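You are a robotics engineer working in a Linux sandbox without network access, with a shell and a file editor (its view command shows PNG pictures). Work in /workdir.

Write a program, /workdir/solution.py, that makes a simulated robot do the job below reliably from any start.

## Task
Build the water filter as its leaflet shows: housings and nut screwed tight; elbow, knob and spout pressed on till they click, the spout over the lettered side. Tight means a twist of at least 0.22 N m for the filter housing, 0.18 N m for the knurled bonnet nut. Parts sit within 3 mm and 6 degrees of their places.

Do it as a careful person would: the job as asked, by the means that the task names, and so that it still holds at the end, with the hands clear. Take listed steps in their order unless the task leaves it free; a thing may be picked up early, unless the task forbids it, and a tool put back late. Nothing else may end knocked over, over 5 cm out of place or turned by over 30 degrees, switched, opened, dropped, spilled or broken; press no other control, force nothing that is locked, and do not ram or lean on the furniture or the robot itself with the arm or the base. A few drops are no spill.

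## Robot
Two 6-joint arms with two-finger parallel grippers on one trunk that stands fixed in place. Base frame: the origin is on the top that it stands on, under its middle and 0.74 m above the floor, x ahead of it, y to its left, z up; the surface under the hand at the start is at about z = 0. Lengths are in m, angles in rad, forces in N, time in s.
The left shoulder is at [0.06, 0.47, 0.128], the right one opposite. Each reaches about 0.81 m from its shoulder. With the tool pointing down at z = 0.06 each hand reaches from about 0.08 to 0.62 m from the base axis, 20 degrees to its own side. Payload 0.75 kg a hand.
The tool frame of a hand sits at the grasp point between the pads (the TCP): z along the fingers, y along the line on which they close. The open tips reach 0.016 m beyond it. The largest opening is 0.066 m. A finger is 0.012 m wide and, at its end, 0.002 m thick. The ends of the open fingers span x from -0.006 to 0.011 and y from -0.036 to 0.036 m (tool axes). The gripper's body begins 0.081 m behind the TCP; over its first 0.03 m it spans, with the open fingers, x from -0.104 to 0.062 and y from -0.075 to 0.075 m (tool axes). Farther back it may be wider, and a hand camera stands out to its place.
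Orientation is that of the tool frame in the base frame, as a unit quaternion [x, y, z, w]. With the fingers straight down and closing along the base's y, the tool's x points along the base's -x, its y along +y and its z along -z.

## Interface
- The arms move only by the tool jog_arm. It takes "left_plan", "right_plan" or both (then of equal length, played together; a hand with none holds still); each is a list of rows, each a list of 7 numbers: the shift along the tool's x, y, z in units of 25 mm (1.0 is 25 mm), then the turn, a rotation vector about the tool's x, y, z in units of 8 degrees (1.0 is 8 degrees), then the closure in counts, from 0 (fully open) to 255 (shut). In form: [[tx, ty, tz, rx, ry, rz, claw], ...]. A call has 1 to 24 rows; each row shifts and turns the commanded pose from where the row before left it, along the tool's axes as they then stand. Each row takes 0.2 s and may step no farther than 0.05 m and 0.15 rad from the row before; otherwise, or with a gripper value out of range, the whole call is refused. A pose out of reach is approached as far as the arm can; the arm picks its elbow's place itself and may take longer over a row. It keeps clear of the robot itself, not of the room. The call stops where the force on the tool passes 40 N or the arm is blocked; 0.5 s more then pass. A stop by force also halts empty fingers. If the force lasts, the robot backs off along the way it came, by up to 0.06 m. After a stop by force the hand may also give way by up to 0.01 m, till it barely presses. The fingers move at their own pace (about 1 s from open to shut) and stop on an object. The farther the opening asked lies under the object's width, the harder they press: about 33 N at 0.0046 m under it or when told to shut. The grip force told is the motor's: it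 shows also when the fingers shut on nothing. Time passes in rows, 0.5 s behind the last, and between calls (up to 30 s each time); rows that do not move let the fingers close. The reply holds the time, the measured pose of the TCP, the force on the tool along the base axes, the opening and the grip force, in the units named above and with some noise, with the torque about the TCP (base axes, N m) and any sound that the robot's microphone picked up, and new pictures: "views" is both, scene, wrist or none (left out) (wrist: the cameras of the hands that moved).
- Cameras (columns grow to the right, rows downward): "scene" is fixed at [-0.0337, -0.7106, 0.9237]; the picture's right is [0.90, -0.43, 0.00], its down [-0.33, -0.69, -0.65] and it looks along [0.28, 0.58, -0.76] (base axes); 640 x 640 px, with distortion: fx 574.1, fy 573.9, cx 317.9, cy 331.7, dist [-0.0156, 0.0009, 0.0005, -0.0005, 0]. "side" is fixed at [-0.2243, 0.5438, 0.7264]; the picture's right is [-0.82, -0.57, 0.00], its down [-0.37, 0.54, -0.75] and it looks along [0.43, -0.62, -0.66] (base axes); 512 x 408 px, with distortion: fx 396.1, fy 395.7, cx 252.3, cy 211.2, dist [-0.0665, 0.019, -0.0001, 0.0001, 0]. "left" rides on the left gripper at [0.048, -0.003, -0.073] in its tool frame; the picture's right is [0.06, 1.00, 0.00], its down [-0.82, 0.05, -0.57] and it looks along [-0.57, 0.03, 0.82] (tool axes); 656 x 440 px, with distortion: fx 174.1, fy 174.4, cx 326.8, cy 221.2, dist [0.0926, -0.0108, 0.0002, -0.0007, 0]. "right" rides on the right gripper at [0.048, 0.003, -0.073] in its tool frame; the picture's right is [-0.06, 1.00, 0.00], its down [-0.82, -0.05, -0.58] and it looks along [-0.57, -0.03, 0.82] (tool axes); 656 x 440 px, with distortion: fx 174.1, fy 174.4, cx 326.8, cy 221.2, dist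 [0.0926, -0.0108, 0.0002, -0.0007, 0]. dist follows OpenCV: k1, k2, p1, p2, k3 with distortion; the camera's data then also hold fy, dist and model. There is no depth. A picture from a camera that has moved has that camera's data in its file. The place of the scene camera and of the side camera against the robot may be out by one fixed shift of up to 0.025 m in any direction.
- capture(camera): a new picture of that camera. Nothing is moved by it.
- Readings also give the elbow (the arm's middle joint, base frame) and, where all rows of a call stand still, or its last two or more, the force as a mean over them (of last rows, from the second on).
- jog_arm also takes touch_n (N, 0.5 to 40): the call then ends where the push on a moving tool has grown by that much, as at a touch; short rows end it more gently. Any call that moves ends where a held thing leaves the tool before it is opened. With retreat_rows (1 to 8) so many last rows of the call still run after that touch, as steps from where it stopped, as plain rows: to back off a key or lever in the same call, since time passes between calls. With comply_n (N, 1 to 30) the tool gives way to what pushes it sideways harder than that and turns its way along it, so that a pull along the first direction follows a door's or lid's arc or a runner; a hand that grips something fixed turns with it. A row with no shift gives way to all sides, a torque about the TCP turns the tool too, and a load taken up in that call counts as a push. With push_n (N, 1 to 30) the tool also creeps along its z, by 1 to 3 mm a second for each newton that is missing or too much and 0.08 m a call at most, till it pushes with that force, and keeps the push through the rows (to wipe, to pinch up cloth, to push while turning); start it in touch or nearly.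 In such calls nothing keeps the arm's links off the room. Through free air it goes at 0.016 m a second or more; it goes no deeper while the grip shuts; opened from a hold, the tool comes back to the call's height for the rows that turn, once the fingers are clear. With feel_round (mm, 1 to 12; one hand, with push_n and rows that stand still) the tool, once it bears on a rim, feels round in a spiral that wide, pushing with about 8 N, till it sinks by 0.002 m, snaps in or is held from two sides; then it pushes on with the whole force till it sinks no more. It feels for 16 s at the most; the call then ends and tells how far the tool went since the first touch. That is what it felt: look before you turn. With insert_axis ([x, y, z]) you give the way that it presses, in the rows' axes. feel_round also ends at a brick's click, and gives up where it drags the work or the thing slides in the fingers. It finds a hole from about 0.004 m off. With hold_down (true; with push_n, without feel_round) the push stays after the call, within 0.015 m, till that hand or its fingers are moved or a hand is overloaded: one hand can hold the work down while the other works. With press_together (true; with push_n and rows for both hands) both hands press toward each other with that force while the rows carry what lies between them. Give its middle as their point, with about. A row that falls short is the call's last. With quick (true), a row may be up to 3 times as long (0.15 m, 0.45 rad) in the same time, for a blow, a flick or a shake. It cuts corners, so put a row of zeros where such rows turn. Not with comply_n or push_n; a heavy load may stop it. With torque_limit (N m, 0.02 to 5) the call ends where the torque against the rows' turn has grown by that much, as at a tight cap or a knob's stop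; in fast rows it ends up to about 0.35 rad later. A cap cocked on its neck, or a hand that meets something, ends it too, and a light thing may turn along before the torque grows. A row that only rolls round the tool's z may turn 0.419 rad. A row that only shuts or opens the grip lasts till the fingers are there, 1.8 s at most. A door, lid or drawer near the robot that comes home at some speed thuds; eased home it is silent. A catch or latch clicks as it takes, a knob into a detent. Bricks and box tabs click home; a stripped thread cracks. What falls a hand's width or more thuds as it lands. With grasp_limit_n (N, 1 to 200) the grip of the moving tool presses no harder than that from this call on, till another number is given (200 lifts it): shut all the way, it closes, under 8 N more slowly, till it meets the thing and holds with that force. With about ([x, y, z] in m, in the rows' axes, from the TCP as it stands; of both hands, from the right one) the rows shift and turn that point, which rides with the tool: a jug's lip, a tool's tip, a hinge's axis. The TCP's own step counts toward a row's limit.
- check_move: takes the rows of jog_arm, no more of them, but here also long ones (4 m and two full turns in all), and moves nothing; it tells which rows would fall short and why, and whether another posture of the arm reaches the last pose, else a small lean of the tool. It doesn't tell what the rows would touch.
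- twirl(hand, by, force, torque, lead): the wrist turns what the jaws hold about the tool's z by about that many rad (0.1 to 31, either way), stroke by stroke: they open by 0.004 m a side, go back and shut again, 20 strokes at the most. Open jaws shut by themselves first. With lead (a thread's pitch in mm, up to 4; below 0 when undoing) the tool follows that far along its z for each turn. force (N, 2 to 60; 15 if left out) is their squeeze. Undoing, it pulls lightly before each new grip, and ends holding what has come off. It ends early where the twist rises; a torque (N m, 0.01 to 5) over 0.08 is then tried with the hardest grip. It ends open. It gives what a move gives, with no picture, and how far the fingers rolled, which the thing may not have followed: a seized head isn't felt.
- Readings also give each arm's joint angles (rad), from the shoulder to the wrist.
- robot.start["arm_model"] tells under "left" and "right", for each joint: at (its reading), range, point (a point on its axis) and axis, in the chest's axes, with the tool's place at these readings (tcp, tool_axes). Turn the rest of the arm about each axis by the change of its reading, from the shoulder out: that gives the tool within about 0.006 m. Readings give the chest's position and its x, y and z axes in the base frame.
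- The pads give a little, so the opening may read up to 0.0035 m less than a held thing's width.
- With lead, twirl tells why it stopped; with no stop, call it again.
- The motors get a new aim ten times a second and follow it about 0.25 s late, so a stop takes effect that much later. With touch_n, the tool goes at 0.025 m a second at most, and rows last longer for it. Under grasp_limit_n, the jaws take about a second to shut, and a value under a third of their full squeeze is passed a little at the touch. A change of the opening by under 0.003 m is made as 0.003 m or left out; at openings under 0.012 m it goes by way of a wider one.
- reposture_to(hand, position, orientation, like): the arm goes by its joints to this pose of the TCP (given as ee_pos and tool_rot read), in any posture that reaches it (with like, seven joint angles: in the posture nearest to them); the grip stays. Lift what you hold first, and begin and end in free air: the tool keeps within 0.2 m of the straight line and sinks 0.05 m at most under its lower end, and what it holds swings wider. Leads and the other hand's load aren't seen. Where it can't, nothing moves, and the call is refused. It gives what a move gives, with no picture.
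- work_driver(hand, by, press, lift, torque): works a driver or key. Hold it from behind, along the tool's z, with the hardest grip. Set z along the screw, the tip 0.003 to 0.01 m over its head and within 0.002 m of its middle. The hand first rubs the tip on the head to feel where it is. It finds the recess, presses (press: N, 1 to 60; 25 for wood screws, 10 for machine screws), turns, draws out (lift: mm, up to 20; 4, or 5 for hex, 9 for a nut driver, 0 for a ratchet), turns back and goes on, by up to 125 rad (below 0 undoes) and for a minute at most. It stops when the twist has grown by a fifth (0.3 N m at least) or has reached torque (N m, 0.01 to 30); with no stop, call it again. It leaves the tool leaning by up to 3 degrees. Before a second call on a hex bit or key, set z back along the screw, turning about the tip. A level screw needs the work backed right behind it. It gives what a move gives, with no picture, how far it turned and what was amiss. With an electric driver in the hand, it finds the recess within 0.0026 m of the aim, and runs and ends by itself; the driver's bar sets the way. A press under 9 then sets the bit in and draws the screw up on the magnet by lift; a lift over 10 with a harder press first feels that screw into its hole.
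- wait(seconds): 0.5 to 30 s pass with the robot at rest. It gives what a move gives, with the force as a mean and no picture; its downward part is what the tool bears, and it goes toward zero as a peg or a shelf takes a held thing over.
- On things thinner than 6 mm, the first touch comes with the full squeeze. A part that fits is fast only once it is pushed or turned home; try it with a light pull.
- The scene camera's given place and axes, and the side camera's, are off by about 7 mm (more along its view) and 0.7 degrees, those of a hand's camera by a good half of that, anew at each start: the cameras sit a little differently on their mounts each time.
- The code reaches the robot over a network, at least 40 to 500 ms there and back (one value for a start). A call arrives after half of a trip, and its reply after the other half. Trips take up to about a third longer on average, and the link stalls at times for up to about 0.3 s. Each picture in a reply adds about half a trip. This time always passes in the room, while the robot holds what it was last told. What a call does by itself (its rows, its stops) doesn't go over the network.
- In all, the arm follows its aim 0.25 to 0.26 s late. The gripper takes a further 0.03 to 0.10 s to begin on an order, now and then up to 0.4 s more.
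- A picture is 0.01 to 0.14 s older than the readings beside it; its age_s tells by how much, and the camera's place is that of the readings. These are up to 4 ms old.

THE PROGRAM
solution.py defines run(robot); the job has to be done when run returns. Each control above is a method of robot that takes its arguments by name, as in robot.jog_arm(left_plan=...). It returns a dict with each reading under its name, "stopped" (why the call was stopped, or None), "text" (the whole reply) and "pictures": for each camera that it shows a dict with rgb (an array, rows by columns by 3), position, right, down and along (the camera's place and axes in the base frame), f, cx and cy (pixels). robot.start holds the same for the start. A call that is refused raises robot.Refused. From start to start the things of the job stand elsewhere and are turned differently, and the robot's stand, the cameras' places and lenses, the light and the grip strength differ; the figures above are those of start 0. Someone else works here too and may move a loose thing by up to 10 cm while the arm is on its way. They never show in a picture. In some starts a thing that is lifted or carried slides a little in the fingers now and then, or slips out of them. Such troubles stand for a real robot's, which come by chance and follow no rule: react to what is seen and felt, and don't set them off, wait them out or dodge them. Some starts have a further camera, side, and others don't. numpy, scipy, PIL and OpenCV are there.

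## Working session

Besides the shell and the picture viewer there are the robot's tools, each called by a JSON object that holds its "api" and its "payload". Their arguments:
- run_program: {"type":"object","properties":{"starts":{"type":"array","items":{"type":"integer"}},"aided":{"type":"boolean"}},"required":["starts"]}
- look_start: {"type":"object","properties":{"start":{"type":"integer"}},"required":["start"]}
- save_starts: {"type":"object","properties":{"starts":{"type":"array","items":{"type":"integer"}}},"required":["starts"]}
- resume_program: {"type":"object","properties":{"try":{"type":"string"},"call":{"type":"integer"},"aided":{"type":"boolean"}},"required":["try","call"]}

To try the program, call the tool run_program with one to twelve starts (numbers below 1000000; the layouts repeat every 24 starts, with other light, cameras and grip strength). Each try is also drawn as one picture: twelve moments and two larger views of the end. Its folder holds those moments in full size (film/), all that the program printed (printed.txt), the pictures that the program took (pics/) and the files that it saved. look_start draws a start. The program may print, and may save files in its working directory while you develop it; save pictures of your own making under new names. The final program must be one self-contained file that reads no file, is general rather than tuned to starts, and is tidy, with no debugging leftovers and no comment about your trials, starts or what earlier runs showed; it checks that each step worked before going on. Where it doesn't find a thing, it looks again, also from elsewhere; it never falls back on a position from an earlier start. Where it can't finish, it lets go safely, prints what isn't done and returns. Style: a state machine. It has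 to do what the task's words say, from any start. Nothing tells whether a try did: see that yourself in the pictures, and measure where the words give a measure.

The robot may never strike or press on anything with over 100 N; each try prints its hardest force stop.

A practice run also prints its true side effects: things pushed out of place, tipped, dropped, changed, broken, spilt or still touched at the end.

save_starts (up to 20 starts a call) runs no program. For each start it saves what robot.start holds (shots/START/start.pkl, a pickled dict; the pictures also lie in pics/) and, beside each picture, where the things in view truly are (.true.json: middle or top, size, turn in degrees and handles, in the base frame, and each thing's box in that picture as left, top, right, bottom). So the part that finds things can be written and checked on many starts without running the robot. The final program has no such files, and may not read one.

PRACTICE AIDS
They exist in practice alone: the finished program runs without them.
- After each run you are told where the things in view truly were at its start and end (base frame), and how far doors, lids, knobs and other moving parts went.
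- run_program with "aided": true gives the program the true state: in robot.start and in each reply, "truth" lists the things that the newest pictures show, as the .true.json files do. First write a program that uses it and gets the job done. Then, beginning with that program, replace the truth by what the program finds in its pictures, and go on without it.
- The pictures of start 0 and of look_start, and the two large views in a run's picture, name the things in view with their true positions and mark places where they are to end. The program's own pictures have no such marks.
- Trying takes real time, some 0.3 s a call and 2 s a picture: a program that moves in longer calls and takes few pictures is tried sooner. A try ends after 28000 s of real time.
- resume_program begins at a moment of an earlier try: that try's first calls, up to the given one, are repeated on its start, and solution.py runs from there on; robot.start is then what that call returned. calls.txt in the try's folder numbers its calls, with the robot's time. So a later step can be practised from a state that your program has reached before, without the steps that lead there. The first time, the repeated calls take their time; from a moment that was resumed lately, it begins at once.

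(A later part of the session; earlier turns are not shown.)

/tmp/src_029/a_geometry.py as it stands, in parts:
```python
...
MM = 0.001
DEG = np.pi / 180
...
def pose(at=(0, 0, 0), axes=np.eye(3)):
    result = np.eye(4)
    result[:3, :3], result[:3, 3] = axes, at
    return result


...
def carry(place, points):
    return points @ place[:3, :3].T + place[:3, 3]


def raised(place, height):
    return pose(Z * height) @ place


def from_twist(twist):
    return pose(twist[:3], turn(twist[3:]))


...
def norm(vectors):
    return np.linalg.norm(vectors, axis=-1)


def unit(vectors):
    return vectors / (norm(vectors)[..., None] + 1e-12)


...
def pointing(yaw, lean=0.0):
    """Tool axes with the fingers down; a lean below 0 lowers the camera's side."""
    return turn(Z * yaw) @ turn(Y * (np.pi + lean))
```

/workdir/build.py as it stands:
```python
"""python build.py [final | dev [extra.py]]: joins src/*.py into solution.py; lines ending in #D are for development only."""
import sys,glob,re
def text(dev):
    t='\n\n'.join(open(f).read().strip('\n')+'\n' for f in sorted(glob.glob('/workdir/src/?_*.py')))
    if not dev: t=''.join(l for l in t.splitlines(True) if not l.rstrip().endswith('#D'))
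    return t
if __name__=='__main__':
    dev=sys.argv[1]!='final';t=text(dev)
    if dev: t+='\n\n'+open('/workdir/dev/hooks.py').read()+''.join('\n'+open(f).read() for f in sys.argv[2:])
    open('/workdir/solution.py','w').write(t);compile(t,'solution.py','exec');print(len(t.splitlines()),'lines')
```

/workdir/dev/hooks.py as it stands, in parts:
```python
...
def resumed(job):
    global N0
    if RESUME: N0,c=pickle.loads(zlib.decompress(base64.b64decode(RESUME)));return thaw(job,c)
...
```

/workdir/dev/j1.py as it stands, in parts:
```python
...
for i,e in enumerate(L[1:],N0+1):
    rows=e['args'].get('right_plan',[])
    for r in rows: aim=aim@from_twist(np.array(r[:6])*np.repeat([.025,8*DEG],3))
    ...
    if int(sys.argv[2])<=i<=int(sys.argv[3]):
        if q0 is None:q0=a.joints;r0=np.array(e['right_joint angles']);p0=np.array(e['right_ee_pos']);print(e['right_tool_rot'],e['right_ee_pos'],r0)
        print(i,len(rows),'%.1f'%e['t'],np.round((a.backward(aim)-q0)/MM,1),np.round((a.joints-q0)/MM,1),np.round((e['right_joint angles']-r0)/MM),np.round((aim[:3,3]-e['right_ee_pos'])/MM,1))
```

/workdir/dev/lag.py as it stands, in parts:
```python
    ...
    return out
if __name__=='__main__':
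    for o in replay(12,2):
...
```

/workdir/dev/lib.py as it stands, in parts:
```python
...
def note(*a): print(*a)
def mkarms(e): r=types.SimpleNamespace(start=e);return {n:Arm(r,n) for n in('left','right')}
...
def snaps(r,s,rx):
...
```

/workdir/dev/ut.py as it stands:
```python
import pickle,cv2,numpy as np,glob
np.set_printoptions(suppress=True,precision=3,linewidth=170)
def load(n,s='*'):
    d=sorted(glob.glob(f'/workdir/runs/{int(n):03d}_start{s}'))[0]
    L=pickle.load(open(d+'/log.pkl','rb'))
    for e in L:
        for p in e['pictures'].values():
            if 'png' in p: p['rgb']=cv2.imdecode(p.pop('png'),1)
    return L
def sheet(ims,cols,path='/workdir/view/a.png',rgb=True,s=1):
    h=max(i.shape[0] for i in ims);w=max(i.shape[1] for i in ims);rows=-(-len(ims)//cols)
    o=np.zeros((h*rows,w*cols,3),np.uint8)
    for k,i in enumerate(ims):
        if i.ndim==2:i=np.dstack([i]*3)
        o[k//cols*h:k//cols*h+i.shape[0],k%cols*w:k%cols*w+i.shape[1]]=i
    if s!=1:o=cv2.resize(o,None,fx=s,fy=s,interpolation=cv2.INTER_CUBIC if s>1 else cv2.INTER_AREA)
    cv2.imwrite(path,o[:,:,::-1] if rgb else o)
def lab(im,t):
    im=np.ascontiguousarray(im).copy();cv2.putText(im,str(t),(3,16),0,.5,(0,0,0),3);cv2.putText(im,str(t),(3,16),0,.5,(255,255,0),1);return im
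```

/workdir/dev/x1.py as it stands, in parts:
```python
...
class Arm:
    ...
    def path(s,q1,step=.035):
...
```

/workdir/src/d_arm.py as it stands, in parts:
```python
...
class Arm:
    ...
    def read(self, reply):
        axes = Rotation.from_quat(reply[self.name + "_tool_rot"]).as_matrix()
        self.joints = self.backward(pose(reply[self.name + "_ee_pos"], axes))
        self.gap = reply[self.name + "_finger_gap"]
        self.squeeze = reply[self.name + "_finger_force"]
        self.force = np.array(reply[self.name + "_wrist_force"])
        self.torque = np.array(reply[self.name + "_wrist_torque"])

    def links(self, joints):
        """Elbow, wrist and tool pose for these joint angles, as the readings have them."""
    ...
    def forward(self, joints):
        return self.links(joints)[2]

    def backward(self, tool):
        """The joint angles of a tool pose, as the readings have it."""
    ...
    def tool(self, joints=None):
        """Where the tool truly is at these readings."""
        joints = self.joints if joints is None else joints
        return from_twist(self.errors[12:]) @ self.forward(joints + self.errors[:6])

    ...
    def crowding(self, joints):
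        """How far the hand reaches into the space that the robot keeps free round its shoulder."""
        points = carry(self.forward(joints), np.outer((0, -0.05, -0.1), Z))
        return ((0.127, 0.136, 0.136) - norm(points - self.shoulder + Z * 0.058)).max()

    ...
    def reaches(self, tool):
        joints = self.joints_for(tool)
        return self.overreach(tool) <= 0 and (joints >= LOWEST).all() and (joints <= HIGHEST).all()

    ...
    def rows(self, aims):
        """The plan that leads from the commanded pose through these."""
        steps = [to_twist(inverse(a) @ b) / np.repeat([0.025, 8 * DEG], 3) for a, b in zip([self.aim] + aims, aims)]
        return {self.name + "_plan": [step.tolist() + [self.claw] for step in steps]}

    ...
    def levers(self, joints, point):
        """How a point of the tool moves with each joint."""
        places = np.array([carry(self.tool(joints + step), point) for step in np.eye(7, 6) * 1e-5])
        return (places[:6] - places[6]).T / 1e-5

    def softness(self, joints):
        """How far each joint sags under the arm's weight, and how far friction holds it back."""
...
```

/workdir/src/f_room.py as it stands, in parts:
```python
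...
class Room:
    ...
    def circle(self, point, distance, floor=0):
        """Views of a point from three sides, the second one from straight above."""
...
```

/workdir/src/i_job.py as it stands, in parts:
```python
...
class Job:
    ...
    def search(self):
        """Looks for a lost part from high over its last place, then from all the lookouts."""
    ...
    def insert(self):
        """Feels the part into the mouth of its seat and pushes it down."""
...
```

View /workdir/view/a.png

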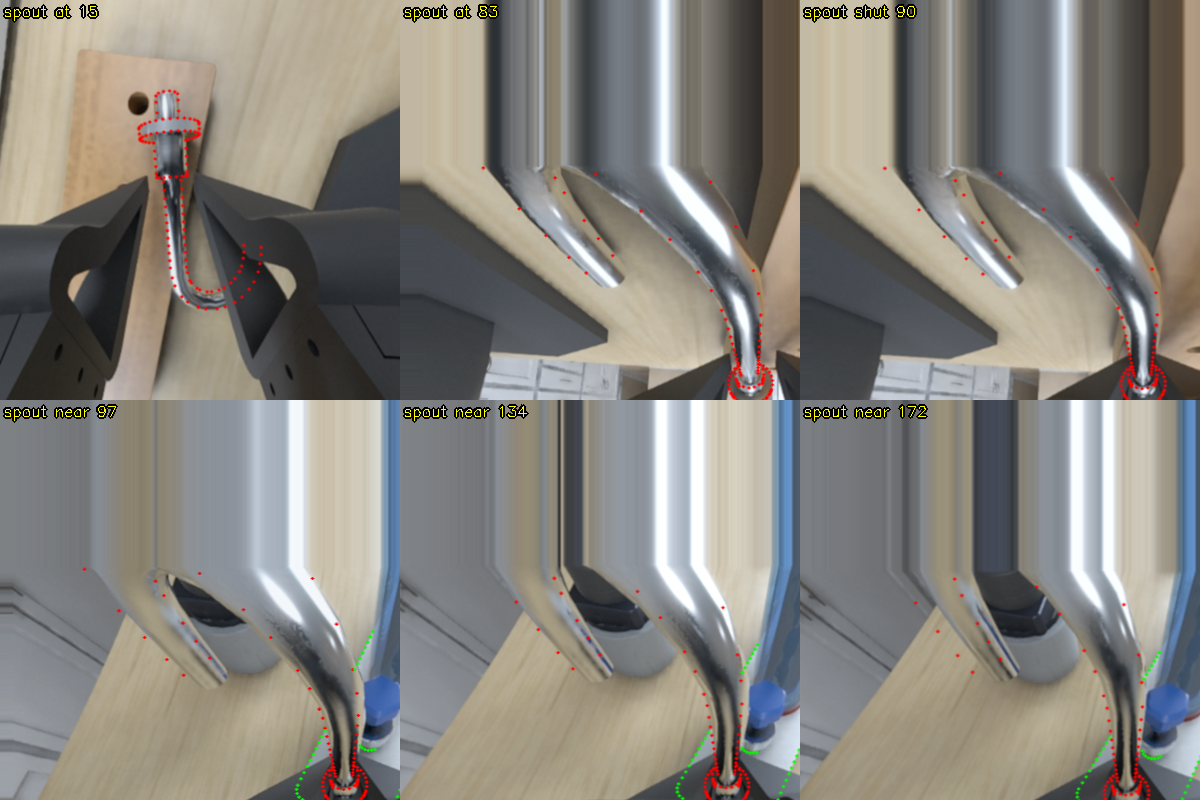

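```bash
cd /workdir/dev && export OMP_NUM_THREADS=1 OPENBLAS_NUM_THREADS=1 && python - <<'E'
from lib import *
np.set_printoptions(suppress=True,linewidth=200,precision=1)
L=load('31','49');A=mkarms(L[0]);a=A['right']
c=pickle.load(open('/workdir/runs/031_start49/snaps.pkl','rb'))['check'][933]
aim=c['arms'][1]['aim'][1];a.errors=c['arms'][1]['errors'][1];held=c['job']['held'][1];print('trim',c['arms'][1]['trim'][1]*1000,'foot',held[:3,3]*1000)
a.read(L[933-836]);print(a.levers(a.joints,held[:3,3])*1000);print('sag',a.softness(a.joints)[0]*1000)
for i in range(934,946):
    e=L[i-836];q0=a.joints
    for r in e['args']['right_plan']: aim=aim@from_twist(np.array(r[:6])*np.repeat([.025,8*DEG],3))
    a.read(e);print(i,'aim-q0',(a.backward(aim)-q0)*1000,'moved',(a.joints-q0)*1000,carry(a.tool(),held[:3,3])*1000)
E
```

```text
trim [ 16.5  22.3   6.9  25.  -19.2  11.7] foot [-34.5   0.2  40.4]
[[-279.4  -50.1 -253.6  -12.6 -237.5  -34. ]
 [  88.9  -55.1 -275.4  117.5   -0.9   -5.9]
 [  -1.2 -265.9 -325.9   96.9   35.8    0.5]]
sag [0.  6.  6.1 0.  2.6 0. ]
934 aim-q0 [ 20.   38.2  17.1  98.5 -41.6 -27.5] moved [  0.7  15.9   8.4  27.7 -11.8  -7.2] [ 149.  -192.    48.3]
935 aim-q0 [ 20.1  24.3   9.4  72.4 -34.3   0.9] moved [-0.6  2.5 -1.3 -0.7 -4.1 31.7] [ 149.3 -192.1   47.8]
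936 aim-q0 [ 20.8  22.8   9.6  70.4 -33.4   0.1] moved [-0.5  1.8  2.9  6.7 -6.5 11.3] [ 149.7 -192.3   46.8]
937 aim-q0 [ 21.6  15.5   1.1  71.5 -31.2   0.9] moved [-2.1  0.5  0.   6.1  1.5  8.4] [ 149.6 -191.9   47.4]
938 aim-q0 [ 22.5  15.3   1.1  67.6 -32.6  -1.2] moved [ 1.4  0.4 -0.6 -0.  -3.3 18.5] [ 149.5 -191.7   47.3]
939 aim-q0 [ 22.5  15.1   1.3  66.1 -33.1  -4.9] moved [ 3.9 -1.8 -0.  -3.1 -8.8 19. ] [ 149.9 -191.7   47.2]
940 aim-q0 [ 21.8  30.6  13.2  83.  -35.4 -31.4] moved [-1.1  4.3  0.2 11.5 -0.8 -5.1] [ 150.2 -190.8   47. ]
941 aim-q0 [ 19.9  30.6  13.2  83.5 -33.9 -31.5] moved [-1.3  8.5 -0.6 21.4  1.  -6.5] [ 150.2 -188.8   47. ]
942 aim-q0 [ 21.9  22.1  13.8  79.5 -34.9 -25. ] moved [ 4.1  0.2  3.5 14.7 -7.7 -5.3] [ 150.1 -187.8   46.8]
943 aim-q0 [ 18.1  21.9  10.3  71.1 -27.2 -19.7] moved [ 2.7  0.9 -2.7 -8.8 -0.4 18.4] [ 149.5 -187.9   46.7]
944 aim-q0 [ 15.5  21.   13.   85.1 -27.6 -38.1] moved [ -6.8   3.    2.5  17.6   5.8 -24.6] [ 150.  -187.3   46.9]
945 aim-q0 [ 22.4  18.1  10.5  70.7 -33.4 -13.5] moved [ 6.2 -2.9  0.7  1.6 -9.   6.5] [ 150.1 -186.7   47.2]
```

```bash
cd /workdir/dev && export OMP_NUM_THREADS=1 OPENBLAS_NUM_THREADS=1 && cat > sy.py <<'E'
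"""python sy.py RUN START N0 FROM TO arm: aim against reading"""
from lib import *
np.set_printoptions(suppress=True,linewidth=200,precision=0)
r,s,n0,lo,hi=map(int,sys.argv[1:6]);name=sys.argv[6]
L=load(str(r),str(s));A=mkarms(L[0]);a=A[name];k=int(name=='right')
C=pickle.load(open(f'/workdir/runs/{r:03d}_start{s}/snaps.pkl','rb'))['check'];n=max(i for i in C if i<=lo);aim=C[n]['arms'][k]['aim'][1]
for i in range(n+1,hi+1):
    e=L[i-n0]
    if e['tag']!='jog_arm' or name+'_plan' not in e['args']: continue
    for row in e['args'][name+'_plan']: aim=aim@from_twist(np.array(row[:6])*np.repeat([.025,8*DEG],3))
    a.read(e);m=a.forward(a.joints)
    if i>=lo: print(i,len(e['args'][name+'_plan']),'dq',(a.backward(aim)-a.joints)*1000,'dx',(aim-m)[:3,3]*1000,' '.join('%.2f'%v for v in np.delete(e[name+'_joint angles'],2)))
E
python sy.py 31 49 836 837 935 right | sed -E 's/\[ +/[/g; s/ +/ /g; s/\.( |\])/\1/g' | awk 'NR<6 || NR%3==0'
```

```text
842 13 dq [19 -6 -2 -6 13 16] dx [-0 2 3] 0.74 -0.44 2.61 -0.66 1.15 -0.81
843 2 dq [18 5 -1 -4 10 16] dx [-1 2 0] 0.75 -0.41 2.63 -0.68 1.11 -0.78
844 3 dq [12 -2 -0 3 9 3] dx [-1 1 1] 0.76 -0.31 2.68 -0.72 1.00 -0.68
845 1 dq [12 0 -0 5 9 2] dx [-2 1 0] 0.76 -0.29 2.69 -0.73 0.98 -0.65
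846 1 dq [13 7 3 8 1 16] dx [-3 1 -2] 0.76 -0.29 2.69 -0.74 0.97 -0.65
847 1 dq [13 10 4 9 -0 18] dx [-3 1 -3] 0.76 -0.29 2.69 -0.74 0.97 -0.65
850 1 dq [13 18 7 12 -5 24] dx [-5 1 -5] 0.76 -0.29 2.69 -0.74 0.97 -0.65
853 1 dq [16 22 8 17 -11 27] dx [-6 2 -7] 0.76 -0.29 2.69 -0.74 0.97 -0.65
856 1 dq [16 29 11 22 -17 31] dx [-7 2 -9] 0.76 -0.29 2.69 -0.74 0.97 -0.65
862 2 dq [19 19 5 17 -11 42] dx [-5 4 -6] 0.75 -0.29 2.69 -0.74 0.97 -0.67
868 12 dq [-12 5 17 17 -10 20] dx [-3 -0 -7] 0.37 -0.25 2.00 -0.32 1.61 2.42
877 24 dq [1 -10 33 9 -19 26] dx [-6 0 -7] 0.33 -0.36 2.13 -0.18 1.58 1.12
884 20 dq [-13 -18 40 7 -17 5] dx [-7 1 -7] -0.31 -0.39 2.18 0.15 1.57 -2.42
891 20 dq [-13 4 18 18 -10 11] dx [-2 0 -6] 0.21 -0.27 1.99 -0.08 1.65 0.02
898 14 dq [-3 -5 21 20 -12 19] dx [-5 0 -6] 0.67 -0.39 2.22 -0.31 1.54 2.47
909 24 dq [1 12 24 22 -4 29] dx [-8 1 -8] 0.48 -0.34 2.32 -0.46 1.63 0.69
912 3 dq [14 33 5 36 -16 19] dx [-9 1 -10] 0.89 0.02 2.55 -0.79 1.28 2.58
915 1 dq [12 16 2 39 -25 16] dx [-7 4 -8] 0.88 0.02 2.57 -0.79 1.20 2.60
918 1 dq [13 22 3 40 -24 15] dx [-8 3 -9] 0.88 0.02 2.57 -0.79 1.19 2.61
921 1 dq [16 17 3 40 -13 20] dx [-8 3 -7] 0.88 0.02 2.57 -0.79 1.19 2.61
924 1 dq [14 18 3 41 -12 16] dx [-9 2 -7] 0.88 0.02 2.57 -0.79 1.19 2.61
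927 4 dq [14 10 -1 33 -4 26] dx [-6 3 -5] 0.88 -0.09 2.54 -0.76 1.29 2.50
933 1 dq [22 21 10 72 -29 -27] dx [-2 5 -3] 0.86 -0.39 2.64 1.10 0.66 1.37
```

```bash
cd /workdir/dev && export OMP_NUM_THREADS=1 OPENBLAS_NUM_THREADS=1 && python - <<'E'
from lib import *
L=load('31','49')
for i in range(843,864):
    e=L[i-836]
    if e['tag']=='jog_arm':print(i,e['right_wrist_force'],e['right_wrist_torque'],np.round(np.array(e['right_ee_pos'])*1000,1),e['stopped'],e.get('heard'))
E
cat > _x.py <<'E'
def main(job):
    resumed(job);a=job.arms[1]
    for q in ([0.76,-0.29,2.69,-0.74,0.98,-0.64],[0.361,-0.302,2.779,-0.943,0.926,2.275]):
        t=a.forward(np.array(q))
        for hs in ([15,8,4,0,-4,-8,-12,-16,-20],[15,-4],[15,-8],[15,-12],[15,-20]):
            way=list(np.linspace(a.joints,a.backward(raised(t,.1)),8))+[a.backward(raised(t,h*MM)) for h in hs]
            note(hs,a.robot.check_move(**a.rows([a.forward(w) for w in way]))['text'][:150])
E
cd ..; python build.py dev dev/_resume.py dev/_x.py
```

```text
843 [-0.2, 0.2, 4.8] [-0.19, 0.19, -0.21] [ 252.9 -442.5   80.1] None None
844 [-0.6, 0.4, 5.8] [-0.21, 0.17, -0.26] [ 252.4 -440.8   52.5] None None
845 [0.1, 1.1, 5.6] [-0.26, 0.15, -0.25] [ 252.7 -440.6   46.5] None None
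846 [-0.2, 0.6, 5.3] [-0.21, 0.14, -0.25] [ 252.7 -440.6   46.4] None None
847 [-0.6, 1.4, 5.5] [-0.24, 0.12, -0.24] [ 252.7 -440.6   46.4] None None
848 [0.0, 0.1, 5.4] [-0.21, 0.12, -0.27] [ 252.7 -440.6   46.4] None None
849 [0.7, 1.2, 5.6] [-0.22, 0.16, -0.24] [ 252.7 -440.6   46.4] None None
850 [-0.4, 0.4, 5.7] [-0.23, 0.15, -0.2] [ 252.7 -440.6   46.4] None None
851 [0.3, 0.5, 6.4] [-0.2, 0.13, -0.23] [ 252.7 -440.6   46.4] None None
852 [0.2, 1.0, 5.1] [-0.23, 0.15, -0.25] [ 252.7 -440.6   46.4] None None
853 [-0.3, 0.6, 5.4] [-0.22, 0.15, -0.25] [ 252.7 -440.6   46.4] None None
854 [-0.7, 0.8, 5.1] [-0.22, 0.1, -0.24] [ 252.7 -440.6   46.4] None None
855 [0.7, 0.8, 5.5] [-0.18, 0.13, -0.22] [ 252.7 -440.6   46.4] None None
856 [-1.0, 1.7, 5.9] [-0.24, 0.14, -0.25] [ 252.7 -440.6   46.4] None None
857 [-0.2, 0.6, 5.8] [-0.24, 0.15, -0.22] [ 252.7 -440.6   46.4] None None
858 [-1.5, -1.6, 3.7] [-0.12, 0.03, -0.05] [ 252.5 -440.9   45.7] None None
859 [-1.5, -0.2, 4.2] [-0.04, 0.01, -0.05] [ 252.5 -440.9   45.7] None None
861 [-2.5, -0.3, 4.7] [-0.06, -0.03, -0.05] [ 252.5 -440.9   45.7] None None
862 [-0.9, 0.3, -5.1] [0.04, 0.0, 0.03] [ 253.1 -442.1   46.1] None None
2140 lines
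```

{"api": "resume_program", "payload": {"try": "029_start49", "call": 836}}

```text
start 49: the program ran to its end; ended at 1273 s after 10 calls; force stops 0; side effects: none; picture: runs/032_start49/film.png
truly, at the start (base frame, m): filter base middle [0.191, -0.062, 0.028], turned -106.0 degrees; green check valve middle [0.067, 0.09, 0.006], turned -59.0 degrees; red gasket middle [0.161, 0.307, 0.014], turned -90.0 degrees; pleated sediment cartridge middle [0.194, 0.138, 0.043], turned -72.0 degrees; cartridge stopper middle [0.279, -0.402, 0.024], turned -84.0 degrees; red gasket middle [0.161, 0.215, 0.014], turned -90.0 degrees; carbon cartridge middle [0.267, 0.283, 0.043], turned -129.0 degrees; cartridge stopper middle [0.281, -0.452, 0.024], turned -84.0 degrees; brass valve core middle [0.066, -0.356, 0.023], turned -72.0 degrees; spout collar middle [0.147, -0.288, 0.008], turned -127.0 degrees; inlet elbow middle [0.277, -0.335, 0.029], turned -95.0 degrees; filter housing middle [0.351, 0.129, 0.065], turned -122.0 degrees; filter housing middle [0.361, 0.291, 0.065], turned -73.0 degrees; knurled bonnet nut middle [0.347, -0.237, 0.007], turned -84.0 degrees; blue tap knob middle [0.352, -0.409, 0.012], turned -101.0 degrees; gooseneck spout middle [0.254, -0.479, 0.072], turned -101.0 degrees
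truly, at the end (base frame, m): filter base middle [0.19, -0.064, 0.028], turned -106.0 degrees; red gasket middle [0.211, 0.009, 0.032], turned -49.0 degrees; pleated sediment cartridge middle [0.211, 0.009, 0.087], turned -14.0 degrees; cartridge stopper middle [0.187, -0.072, 0.131], turned -103.0 degrees; red gasket middle [0.188, -0.073, 0.032], turned -6.0 degrees; carbon cartridge middle [0.187, -0.072, 0.087], turned -131.0 degrees; cartridge stopper middle [0.211, 0.009, 0.131], turned 108.0 degrees; spout collar middle [0.154, -0.189, 0.038], turned 95.0 degrees; inlet elbow middle [0.23, 0.072, 0.061], turned -108.0 degrees; filter housing middle [0.187, -0.072, 0.1], turned -160.0 degrees; filter housing middle [0.211, 0.009, 0.1], turned -80.0 degrees; knurled bonnet nut middle [0.169, -0.135, 0.05], turned -49.0 degrees; blue tap knob middle [0.169, -0.135, 0.078], turned -30.0 degrees; gooseneck spout middle [0.227, -0.449, 0.023], turned -179.0 degrees; fittings rack middle [0.279, -0.416, 0.011], turned -87.0 degrees; gasket rest middle [0.158, 0.265, 0.006], turned -93.0 degrees
```

```bash
cd /workdir && cat runs/032_start49/notes.txt
```

```text
[837] [15, 8, 4, 0, -4, -8, -12, -16, -20] right hand would fall short: row 13, 14, 15, 16, 17 (row 13: the arm would meet the robot's body; short by 0.005 m and 0.0 rad; no clear posture reach
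[838] [15, -4] right hand would fall short: row 10 (row 10: the arm would meet the robot's body; short by 0.005 m and 0.0 rad; no clear posture reaches the last pose
[839] [15, -8] right hand would fall short: row 10 (row 10: the arm would meet the robot's body; short by 0.009 m and 0.0 rad; no clear posture reaches the last pose
[840] [15, -12] right hand would fall short: row 10 (row 10: the arm would meet the robot's body; short by 0.012 m and 0.0 rad; no clear posture reaches the last pose
[841] [15, -20] right hand would fall short: row 10 (row 10: the arm would meet the robot's body; short by 0.021 m and 0.0 rad; no clear posture reaches the last pose
[842] [15, 8, 4, 0, -4, -8, -12, -16, -20] right hand would fall short: row 13, 14, 15, 16, 17 (row 13: the arm would meet the robot's body; short by 0.005 m and 0.0 rad; no clear posture reach
[843] [15, -4] right hand would fall short: row 10 (row 10: the arm would meet the robot's body; short by 0.005 m and 0.0 rad; no clear posture reaches the last pose
[844] [15, -8] right hand would fall short: row 10 (row 10: the arm would meet the robot's body; short by 0.009 m and 0.0 rad; no clear posture reaches the last pose
[845] [15, -12] right hand would fall short: row 10 (row 10: the arm would meet the robot's body; short by 0.012 m and 0.0 rad; no clear posture reaches the last pose
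[846] [15, -20] right hand would fall short: row 10 (row 10: the arm would meet the robot's body; short by 0.02 m and 0.0 rad; no clear posture reaches the last pose 
```

```bash
cd /workdir/dev && cat > _x.py <<'E'
def main(job):
    resumed(job);a=job.arms[1];R=np.random.default_rng(0);out=[]
    while len(out)<500:
        ang=R.uniform(-.5,1.8);o=np.array([np.cos(ang),np.sin(ang),0])
        t=pose(a.shoulder*[1,1,0]+o*R.uniform(.1,.3)+Z*R.uniform(-.03,.05),pointing(R.uniform(0,6.28),R.uniform(-70,70)*DEG))
        s=pose(unit(Z+o*R.uniform(0,1.5))*.12)@t
        if not all(a.reaches(pose((s-t)[:3,3]*u)@t) for u in np.linspace(0,1,7)): continue
        if norm(a.links(a.backward(t))[1]-a.shoulder)>.24: continue
        way=list(np.linspace(a.joints,a.backward(s),8))+[a.backward(t)]
        out.append((s,t,a.robot.check_move(**a.rows([a.forward(w) for w in way]))['text']))
    pickle.dump(out,open('probe.pkl','wb'))
E
cd ..; python build.py dev dev/_resume.py dev/_x.py
```

```text
2144 lines
```

{"api": "resume_program", "payload": {"try": "029_start49", "call": 836}}

```text
start 49: the program ran to its end; ended at 1333 s after 500 calls; force stops 0; side effects: none; picture: runs/033_start49/film.png
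truly, at the start (base frame, m): filter base middle [0.191, -0.062, 0.028], turned -106.0 degrees; green check valve middle [0.067, 0.09, 0.006], turned -59.0 degrees; red gasket middle [0.161, 0.307, 0.014], turned -90.0 degrees; pleated sediment cartridge middle [0.194, 0.138, 0.043], turned -72.0 degrees; cartridge stopper middle [0.279, -0.402, 0.024], turned -84.0 degrees; red gasket middle [0.161, 0.215, 0.014], turned -90.0 degrees; carbon cartridge middle [0.267, 0.283, 0.043], turned -129.0 degrees; cartridge stopper middle [0.281, -0.452, 0.024], turned -84.0 degrees; brass valve core middle [0.066, -0.356, 0.023], turned -72.0 degrees; spout collar middle [0.147, -0.288, 0.008], turned -127.0 degrees; inlet elbow middle [0.277, -0.335, 0.029], turned -95.0 degrees; filter housing middle [0.351, 0.129, 0.065], turned -122.0 degrees; filter housing middle [0.361, 0.291, 0.065], turned -73.0 degrees; knurled bonnet nut middle [0.347, -0.237, 0.007], turned -84.0 degrees; blue tap knob middle [0.352, -0.409, 0.012], turned -101.0 degrees; gooseneck spout middle [0.254, -0.479, 0.072], turned -101.0 degrees
truly, at the end (base frame, m): filter base middle [0.19, -0.064, 0.028], turned -106.0 degrees; red gasket middle [0.211, 0.009, 0.032], turned -49.0 degrees; pleated sediment cartridge middle [0.211, 0.009, 0.087], turned -14.0 degrees; cartridge stopper middle [0.187, -0.072, 0.131], turned -103.0 degrees; red gasket middle [0.188, -0.073, 0.032], turned -6.0 degrees; carbon cartridge middle [0.187, -0.072, 0.087], turned -131.0 degrees; cartridge stopper middle [0.211, 0.009, 0.131], turned 108.0 degrees; spout collar middle [0.154, -0.189, 0.038], turned 95.0 degrees; inlet elbow middle [0.23, 0.072, 0.061], turned -108.0 degrees; filter housing middle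 [0.187, -0.072, 0.1], turned -160.0 degrees; filter housing middle [0.211, 0.009, 0.1], turned -80.0 degrees; knurled bonnet nut middle [0.169, -0.135, 0.05], turned -49.0 degrees; blue tap knob middle [0.169, -0.135, 0.078], turned -30.0 degrees; gooseneck spout middle [0.227, -0.449, 0.023], turned -179.0 degrees; fittings rack middle [0.279, -0.416, 0.011], turned -87.0 degrees; gasket rest middle [0.158, 0.265, 0.006], turned -93.0 degrees
```

```bash
cd /workdir/dev && export OMP_NUM_THREADS=1 OPENBLAS_NUM_THREADS=1 && cat > pb.py <<'E'
from lib import *
import re,collections
np.set_printoptions(suppress=True,linewidth=200,precision=3)
L=load('33','49');a=mkarms(L[0])['right']
P=pickle.load(open('/workdir/runs/033_start49/probe.pkl','rb'));B=[];F=[]
print(collections.Counter(re.sub(r'[\d.]+ (m|rad)','',t)[:90] for _,_,t in P).most_common(4))
for s,t,x in P:
    m=re.search(r"short: row 9 \(row 9: the arm would meet.*short by ([\d.]+) m",x)
    if m: B.append(a.backward(pose(unit((s-t)[:3,3])*float(m[1]))@t))
    elif 'every' in x: F.append(a.backward(t))
def feat(q):
    e,w,t=a.links(q);return w-a.shoulder,t[:3,3]-a.shoulder
if __name__=='__main__':
  for q in sorted(B,key=a.crowding)[::9]:
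    w,t=feat(q);print(round(a.crowding(q)*1000),np.round(q[1:5],2),np.round([norm(w[:2])*1000,w[2]*1000,norm(t[:2])*1000,t[2]*1000]))
E
python pb.py
```

```text
[("right hand would fall short: row 9 (row 9: the arm would meet the robot's body; short by  ", 326), ('every row is in reach', 155), ("right hand would fall short: row 8, 9 (row 8: the arm would meet the robot's body; short b", 10), ("right hand would fall short: row 9 (row 9: the arm can't take that pose from this posture;", 3)]
-91 [-0.09  2.6  -0.1   0.48] [ 210.   63.  242. -134.]
-57 [0.11 2.63 0.78 0.9 ] [ 211.   16.  193. -142.]
-54 [0.02 2.7  1.14 1.17] [187.  25. 224. -77.]
-51 [-0.05  2.65 -0.53  0.77] [ 198.   45.  184. -140.]
-48 [-0.28  2.73 -0.64  0.69] [ 166.   74.  200. -110.]
-47 [-0.55  2.76 -0.87  1.  ] [135. 108. 203. -44.]
-46 [ 0.15  2.54 -0.7   1.28] [235.  19. 179. -98.]
-44 [0.   2.54 0.52 1.15] [ 230.   53.  171. -104.]
-42 [-0.32  2.71 -0.29  0.71] [ 167.   84.  183. -111.]
-41 [-0.41  2.8   1.01  0.96] [141.  80. 209. -63.]
-39 [-0.43  2.62 -0.05  0.97] [173. 125. 172. -75.]
-39 [-0.28  2.57  0.55  1.28] [200. 106. 169. -54.]
-38 [-0.5   2.67 -0.25  0.9 ] [156. 122. 177. -73.]
-38 [-0.02  2.47 -0.4   1.28] [244.  70. 162. -86.]
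-37 [-0.24  2.71 -0.03  0.69] [ 174.   71.  171. -128.]
-36 [-0.3   2.62 -0.56  1.16] [188. 101. 171. -67.]
-35 [-0.31  2.55 -0.46  1.28] [201. 118. 162. -52.]
-34 [-0.49  2.73  0.4   0.83] [147. 108. 178. -82.]
-34 [-0.52  2.63 -0.04  1.  ] [160. 134. 166. -65.]
-33 [-0.03  2.45  0.46  1.44] [249.  78. 160. -59.]
-32 [-0.56  2.78 -0.9   1.33] [130. 103. 179. -22.]
-31 [-0.2   2.86  1.28  1.05] [138.  40. 217. -70.]
-31 [-0.13  2.5  -0.38  1.29] [229.  89. 157. -74.]
-30 [-0.2   2.69 -0.1   0.76] [ 180.   67.  159. -131.]
-28 [-0.33  2.79 -0.95  1.21] [149.  71. 187. -52.]
-26 [-0.62  2.61 -0.04  1.13] [148. 156. 152. -43.]
-25 [-0.51  2.66 -0.    1.  ] [157. 128. 157. -71.]
-24 [-0.54  2.54  0.24  1.3 ] [170. 162. 148. -30.]
-22 [-0.7   2.82 -0.37  0.76] [109. 112. 172. -73.]
-21 [-0.06  2.6  -0.11  1.  ] [ 212.   55.  136. -128.]
-18 [-0.18  2.45 -0.41  1.58] [235. 114. 142. -25.]
-16 [-0.52  2.7   0.    0.97] [149. 119. 149. -81.]
-13 [-0.38  2.53 -0.22  1.31] [194. 136. 140. -49.]
-10 [-0.3   2.56 -0.13  1.21] [199. 112. 136. -75.]
-8 [-0.66  2.82  0.75  1.31] [113. 108. 154. -37.]
-3 [-0.71  2.77 -0.07  0.96] [115. 126. 141. -72.]
4 [-0.3   2.53 -0.38  1.58] [206. 121. 118. -25.]
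```

```bash
cd /workdir/dev && export OMP_NUM_THREADS=1 OPENBLAS_NUM_THREADS=1 && cat > /tmp/f.py <<'E'
import sys;sys.path.insert(0,'/workdir/dev')
from pb import *
B+= [np.array([0.76,-0.29,2.69,-0.74,0.98,-0.64]),np.array([0.361,-0.302,2.779,-0.943,0.926,2.275])]
TB=np.array([a.forward(q) for q in B]);TF=np.array([a.forward(q) for q in F]);R=np.random.default_rng(0)
def d(p,T): return norm(T[:,:3,:3]@p[:3]+T[:,:3,3]-(a.shoulder*[1,1,0]+p[4:7]))-p[3]
left=np.ones(len(B),bool)
for k in range(7):
    best=(0,)
    for it in range(250):
        p0=np.r_[R.uniform(-.11,.07),R.choice([0,0,.07,-.07]),R.uniform(-.2,0),.13,0,0,R.uniform(0,.15)]
        p0[3]+=np.percentile(d(p0,TB[left]),10)
        f=lambda p:np.r_[d(p,TB[left])/.003,np.minimum(d(p,TB)+.003,0)/.003,np.minimum(d(p,TF)+.005,0)/.003,p[4:6]/.01]
        n=left.sum()
        def g(p):
            r=f(p);r[:n]=np.sign(r[:n])*np.sqrt(np.log1p(r[:n]**2)/(1+np.log1p(r[:n]**2)/4));return r
        p=least_squares(g,p0,max_nfev=40).x
        sc=(abs(d(p,TB[left]))<.002).sum()-2*(d(p,TB)<-.004).sum()-2*(d(p,TF)<-.007).sum()
        if sc>best[0]:best=(sc,p)
        if it>60 and best[0]>25:break
    if not best[0]:break
    print(best[0],np.round(best[1]*1000),np.round(d(best[1],TB[-2:])*1000));left&=abs(d(best[1],TB))>.0025
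print(left.sum(),len(B))
E
time python /tmp/f.py
```

```text
[("right hand would fall short: row 9 (row 9: the arm would meet the robot's body; short by  ", 326), ('every row is in reach', 155), ("right hand would fall short: row 8, 9 (row 8: the arm would meet the robot's body; short b", 10), ("right hand would fall short: row 9 (row 9: the arm can't take that pose from this posture;", 3)]
13 [ -7.   4. -86. 188.  -7.  -3.  21.] [17. 16.]
293 328
real	0m23.244s
user	0m23.171s
sys	0m0.060s
```

```bash
cd /workdir/dev && export OMP_NUM_THREADS=1 OPENBLAS_NUM_THREADS=1 && cat > /tmp/f.py <<'E'
import sys;sys.path.insert(0,'/workdir/dev')
from pb import *
B+= [np.array([0.76,-0.29,2.69,-0.74,0.98,-0.64]),np.array([0.361,-0.302,2.779,-0.943,0.926,2.275])]
TB=np.array([a.forward(q) for q in B]);TF=np.array([a.forward(q) for q in F])
im=np.full((700,1250,3),255,np.uint8)
for k,z in enumerate((0,-.05,-.1,-.15,-.2)):
    for T,c in ((TF,(0,160,0)),(TB,(0,0,255)),(TB[-2:],(255,0,0))):
        p=(T[:,:3,2]*z+T[:,:3,3]-a.shoulder*[1,1,0])*1000
        for u in p:
            cv2.circle(im,(int(k*250+norm(u[:2])-80),int(300-u[2])),2+(len(T)==2),c,-1)
            cv2.circle(im,(int(k*250+u[0]*.7+40),int(570-u[1]*.7)),2+(len(T)==2),c,-1)
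cv2.imwrite('/workdir/view/a.png',im)
E
python /tmp/f.py >/dev/null
```

```text
(no output)
```

View /workdir/view/a.png

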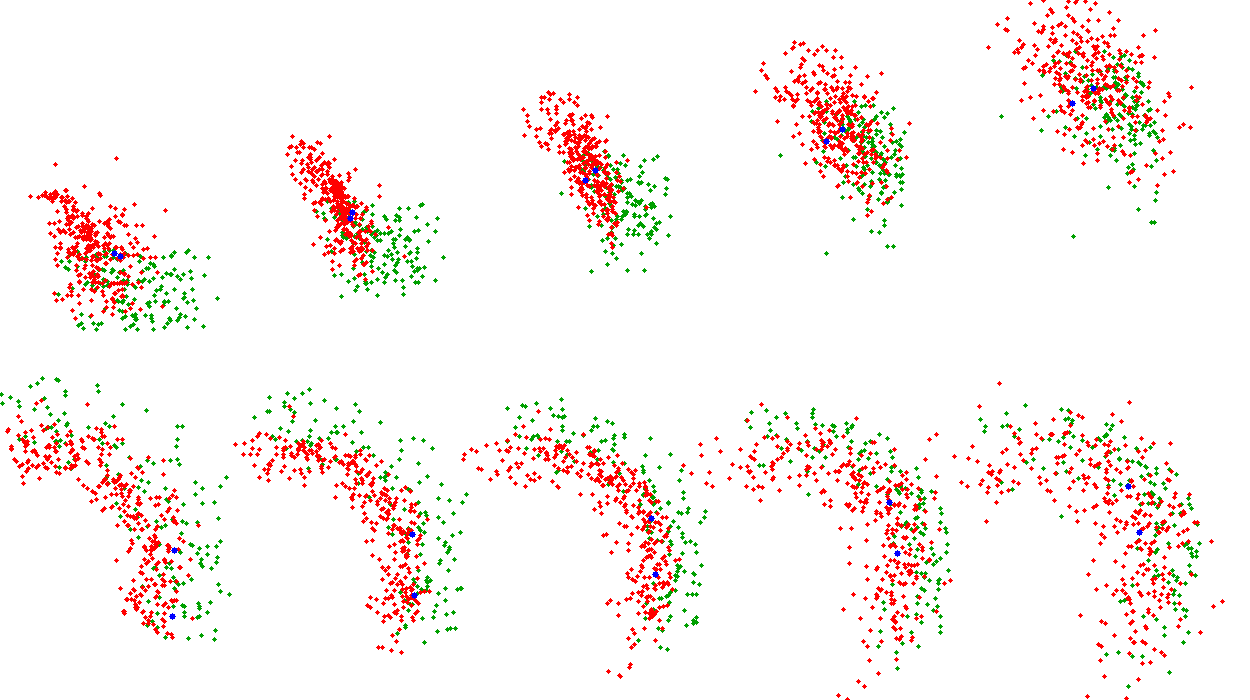

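```bash
cd /workdir/dev && cat > _x.py <<'E'
def main(job):
    resumed(job);a=job.arms[1]
    t=a.forward(np.array([0.361,-0.302,2.779,-0.943,0.926,2.275]))
    for claw in (0,200):
      a.claw=claw
      for hs in ([15,2,1,0,-1,-2,-3,-4,-5,-6,-7,-8],[15,-20,0,-2,-6]):
        way=list(np.linspace(a.joints,a.backward(raised(t,.1)),8))+[a.backward(raised(t,h*MM)) for h in hs]
        note(hs,a.robot.check_move(**a.rows([a.forward(w) for w in way]))['text'][:150])
E
cd ..; python build.py dev dev/_resume.py dev/_x.py
```

```text
2141 lines
```

{"api": "resume_program", "payload": {"try": "029_start49", "call": 836}}

```text
start 49: the program ran to its end; ended at 1273 s after 4 calls; force stops 0; side effects: none; picture: runs/034_start49/film.png
truly, at the start (base frame, m): filter base middle [0.191, -0.062, 0.028], turned -106.0 degrees; green check valve middle [0.067, 0.09, 0.006], turned -59.0 degrees; red gasket middle [0.161, 0.307, 0.014], turned -90.0 degrees; pleated sediment cartridge middle [0.194, 0.138, 0.043], turned -72.0 degrees; cartridge stopper middle [0.279, -0.402, 0.024], turned -84.0 degrees; red gasket middle [0.161, 0.215, 0.014], turned -90.0 degrees; carbon cartridge middle [0.267, 0.283, 0.043], turned -129.0 degrees; cartridge stopper middle [0.281, -0.452, 0.024], turned -84.0 degrees; brass valve core middle [0.066, -0.356, 0.023], turned -72.0 degrees; spout collar middle [0.147, -0.288, 0.008], turned -127.0 degrees; inlet elbow middle [0.277, -0.335, 0.029], turned -95.0 degrees; filter housing middle [0.351, 0.129, 0.065], turned -122.0 degrees; filter housing middle [0.361, 0.291, 0.065], turned -73.0 degrees; knurled bonnet nut middle [0.347, -0.237, 0.007], turned -84.0 degrees; blue tap knob middle [0.352,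 -0.409, 0.012], turned -101.0 degrees; gooseneck spout middle [0.254, -0.479, 0.072], turned -101.0 degrees
truly, at the end (base frame, m): filter base middle [0.19, -0.064, 0.028], turned -106.0 degrees; red gasket middle [0.211, 0.009, 0.032], turned -49.0 degrees; pleated sediment cartridge middle [0.211, 0.009, 0.087], turned -14.0 degrees; cartridge stopper middle [0.187, -0.072, 0.131], turned -103.0 degrees; red gasket middle [0.188, -0.073, 0.032], turned -6.0 degrees; carbon cartridge middle [0.187, -0.072, 0.087], turned -131.0 degrees; cartridge stopper middle [0.211, 0.009, 0.131], turned 108.0 degrees; spout collar middle [0.154, -0.189, 0.038], turned 95.0 degrees; inlet elbow middle [0.23, 0.072, 0.061], turned -108.0 degrees; filter housing middle [0.187, -0.072, 0.1], turned -160.0 degrees; filter housing middle [0.211, 0.009, 0.1], turned -80.0 degrees; knurled bonnet nut middle [0.169, -0.135, 0.05], turned -49.0 degrees; blue tap knob middle [0.169, -0.135, 0.078], turned -30.0 degrees; gooseneck spout middle [0.227, -0.449, 0.023], turned -179.0 degrees; fittings rack middle [0.279, -0.416, 0.011], turned -87.0 degrees; gasket rest middle [0.158, 0.265, 0.006], turned -93.0 degrees
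```

```bash
cd /workdir && cat runs/034_start49/notes.txt; grep -n "can_go\|barred" src/*.py | cut -c1-150
```

```text
[837] [15, 2, 1, 0, -1, -2, -3, -4, -5, -6, -7, -8] right hand would fall short: row 15, 16, 17, 18, 19, 20 (row 15: the arm would meet the robot's body; short by 0.004 m and 0.0 rad; no clear posture r
[838] [15, -20, 0, -2, -6] right hand would fall short: row 10, 13 (row 10: the arm would meet the robot's body; short by 0.02 m and 0.0 rad; no clear posture reaches the last p
[839] [15, 2, 1, 0, -1, -2, -3, -4, -5, -6, -7, -8] right hand would fall short: row 15, 16, 17, 18, 19, 20 (row 15: the arm would meet the robot's body; short by 0.004 m and 0.0 rad; no clear posture r
[840] [15, -20, 0, -2, -6] right hand would fall short: row 10, 13 (row 10: the arm would meet the robot's body; short by 0.02 m and 0.0 rad; no clear posture reaches the last p
src/d_arm.py:138:    def barred(self, way):
src/d_arm.py:144:    def can_go(self, tool):
src/d_arm.py:149:        return all(row <= 8 for row in self.barred(way))
src/d_arm.py:218:        self.follow(next((way for way in ways if not self.barred(way)), ways[0]))
src/f_room.py:115:            if margin > best_margin + MM and arm.barred(way[::len(way) // 24 + 1]):
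src/f_room.py:143:                if arm.can_go(tool):
src/f_room.py:156:                if self.clearance(arm, [arm.nearest(tool)], OPENING, floor=floor)[0] > ROOMY and arm.can_go(tool):
src/i_job.py:200:                if plan.arm.can_go(self.part.place @ plan.hold()) and plan.arm.can_go(end @ plan.hold()):
```

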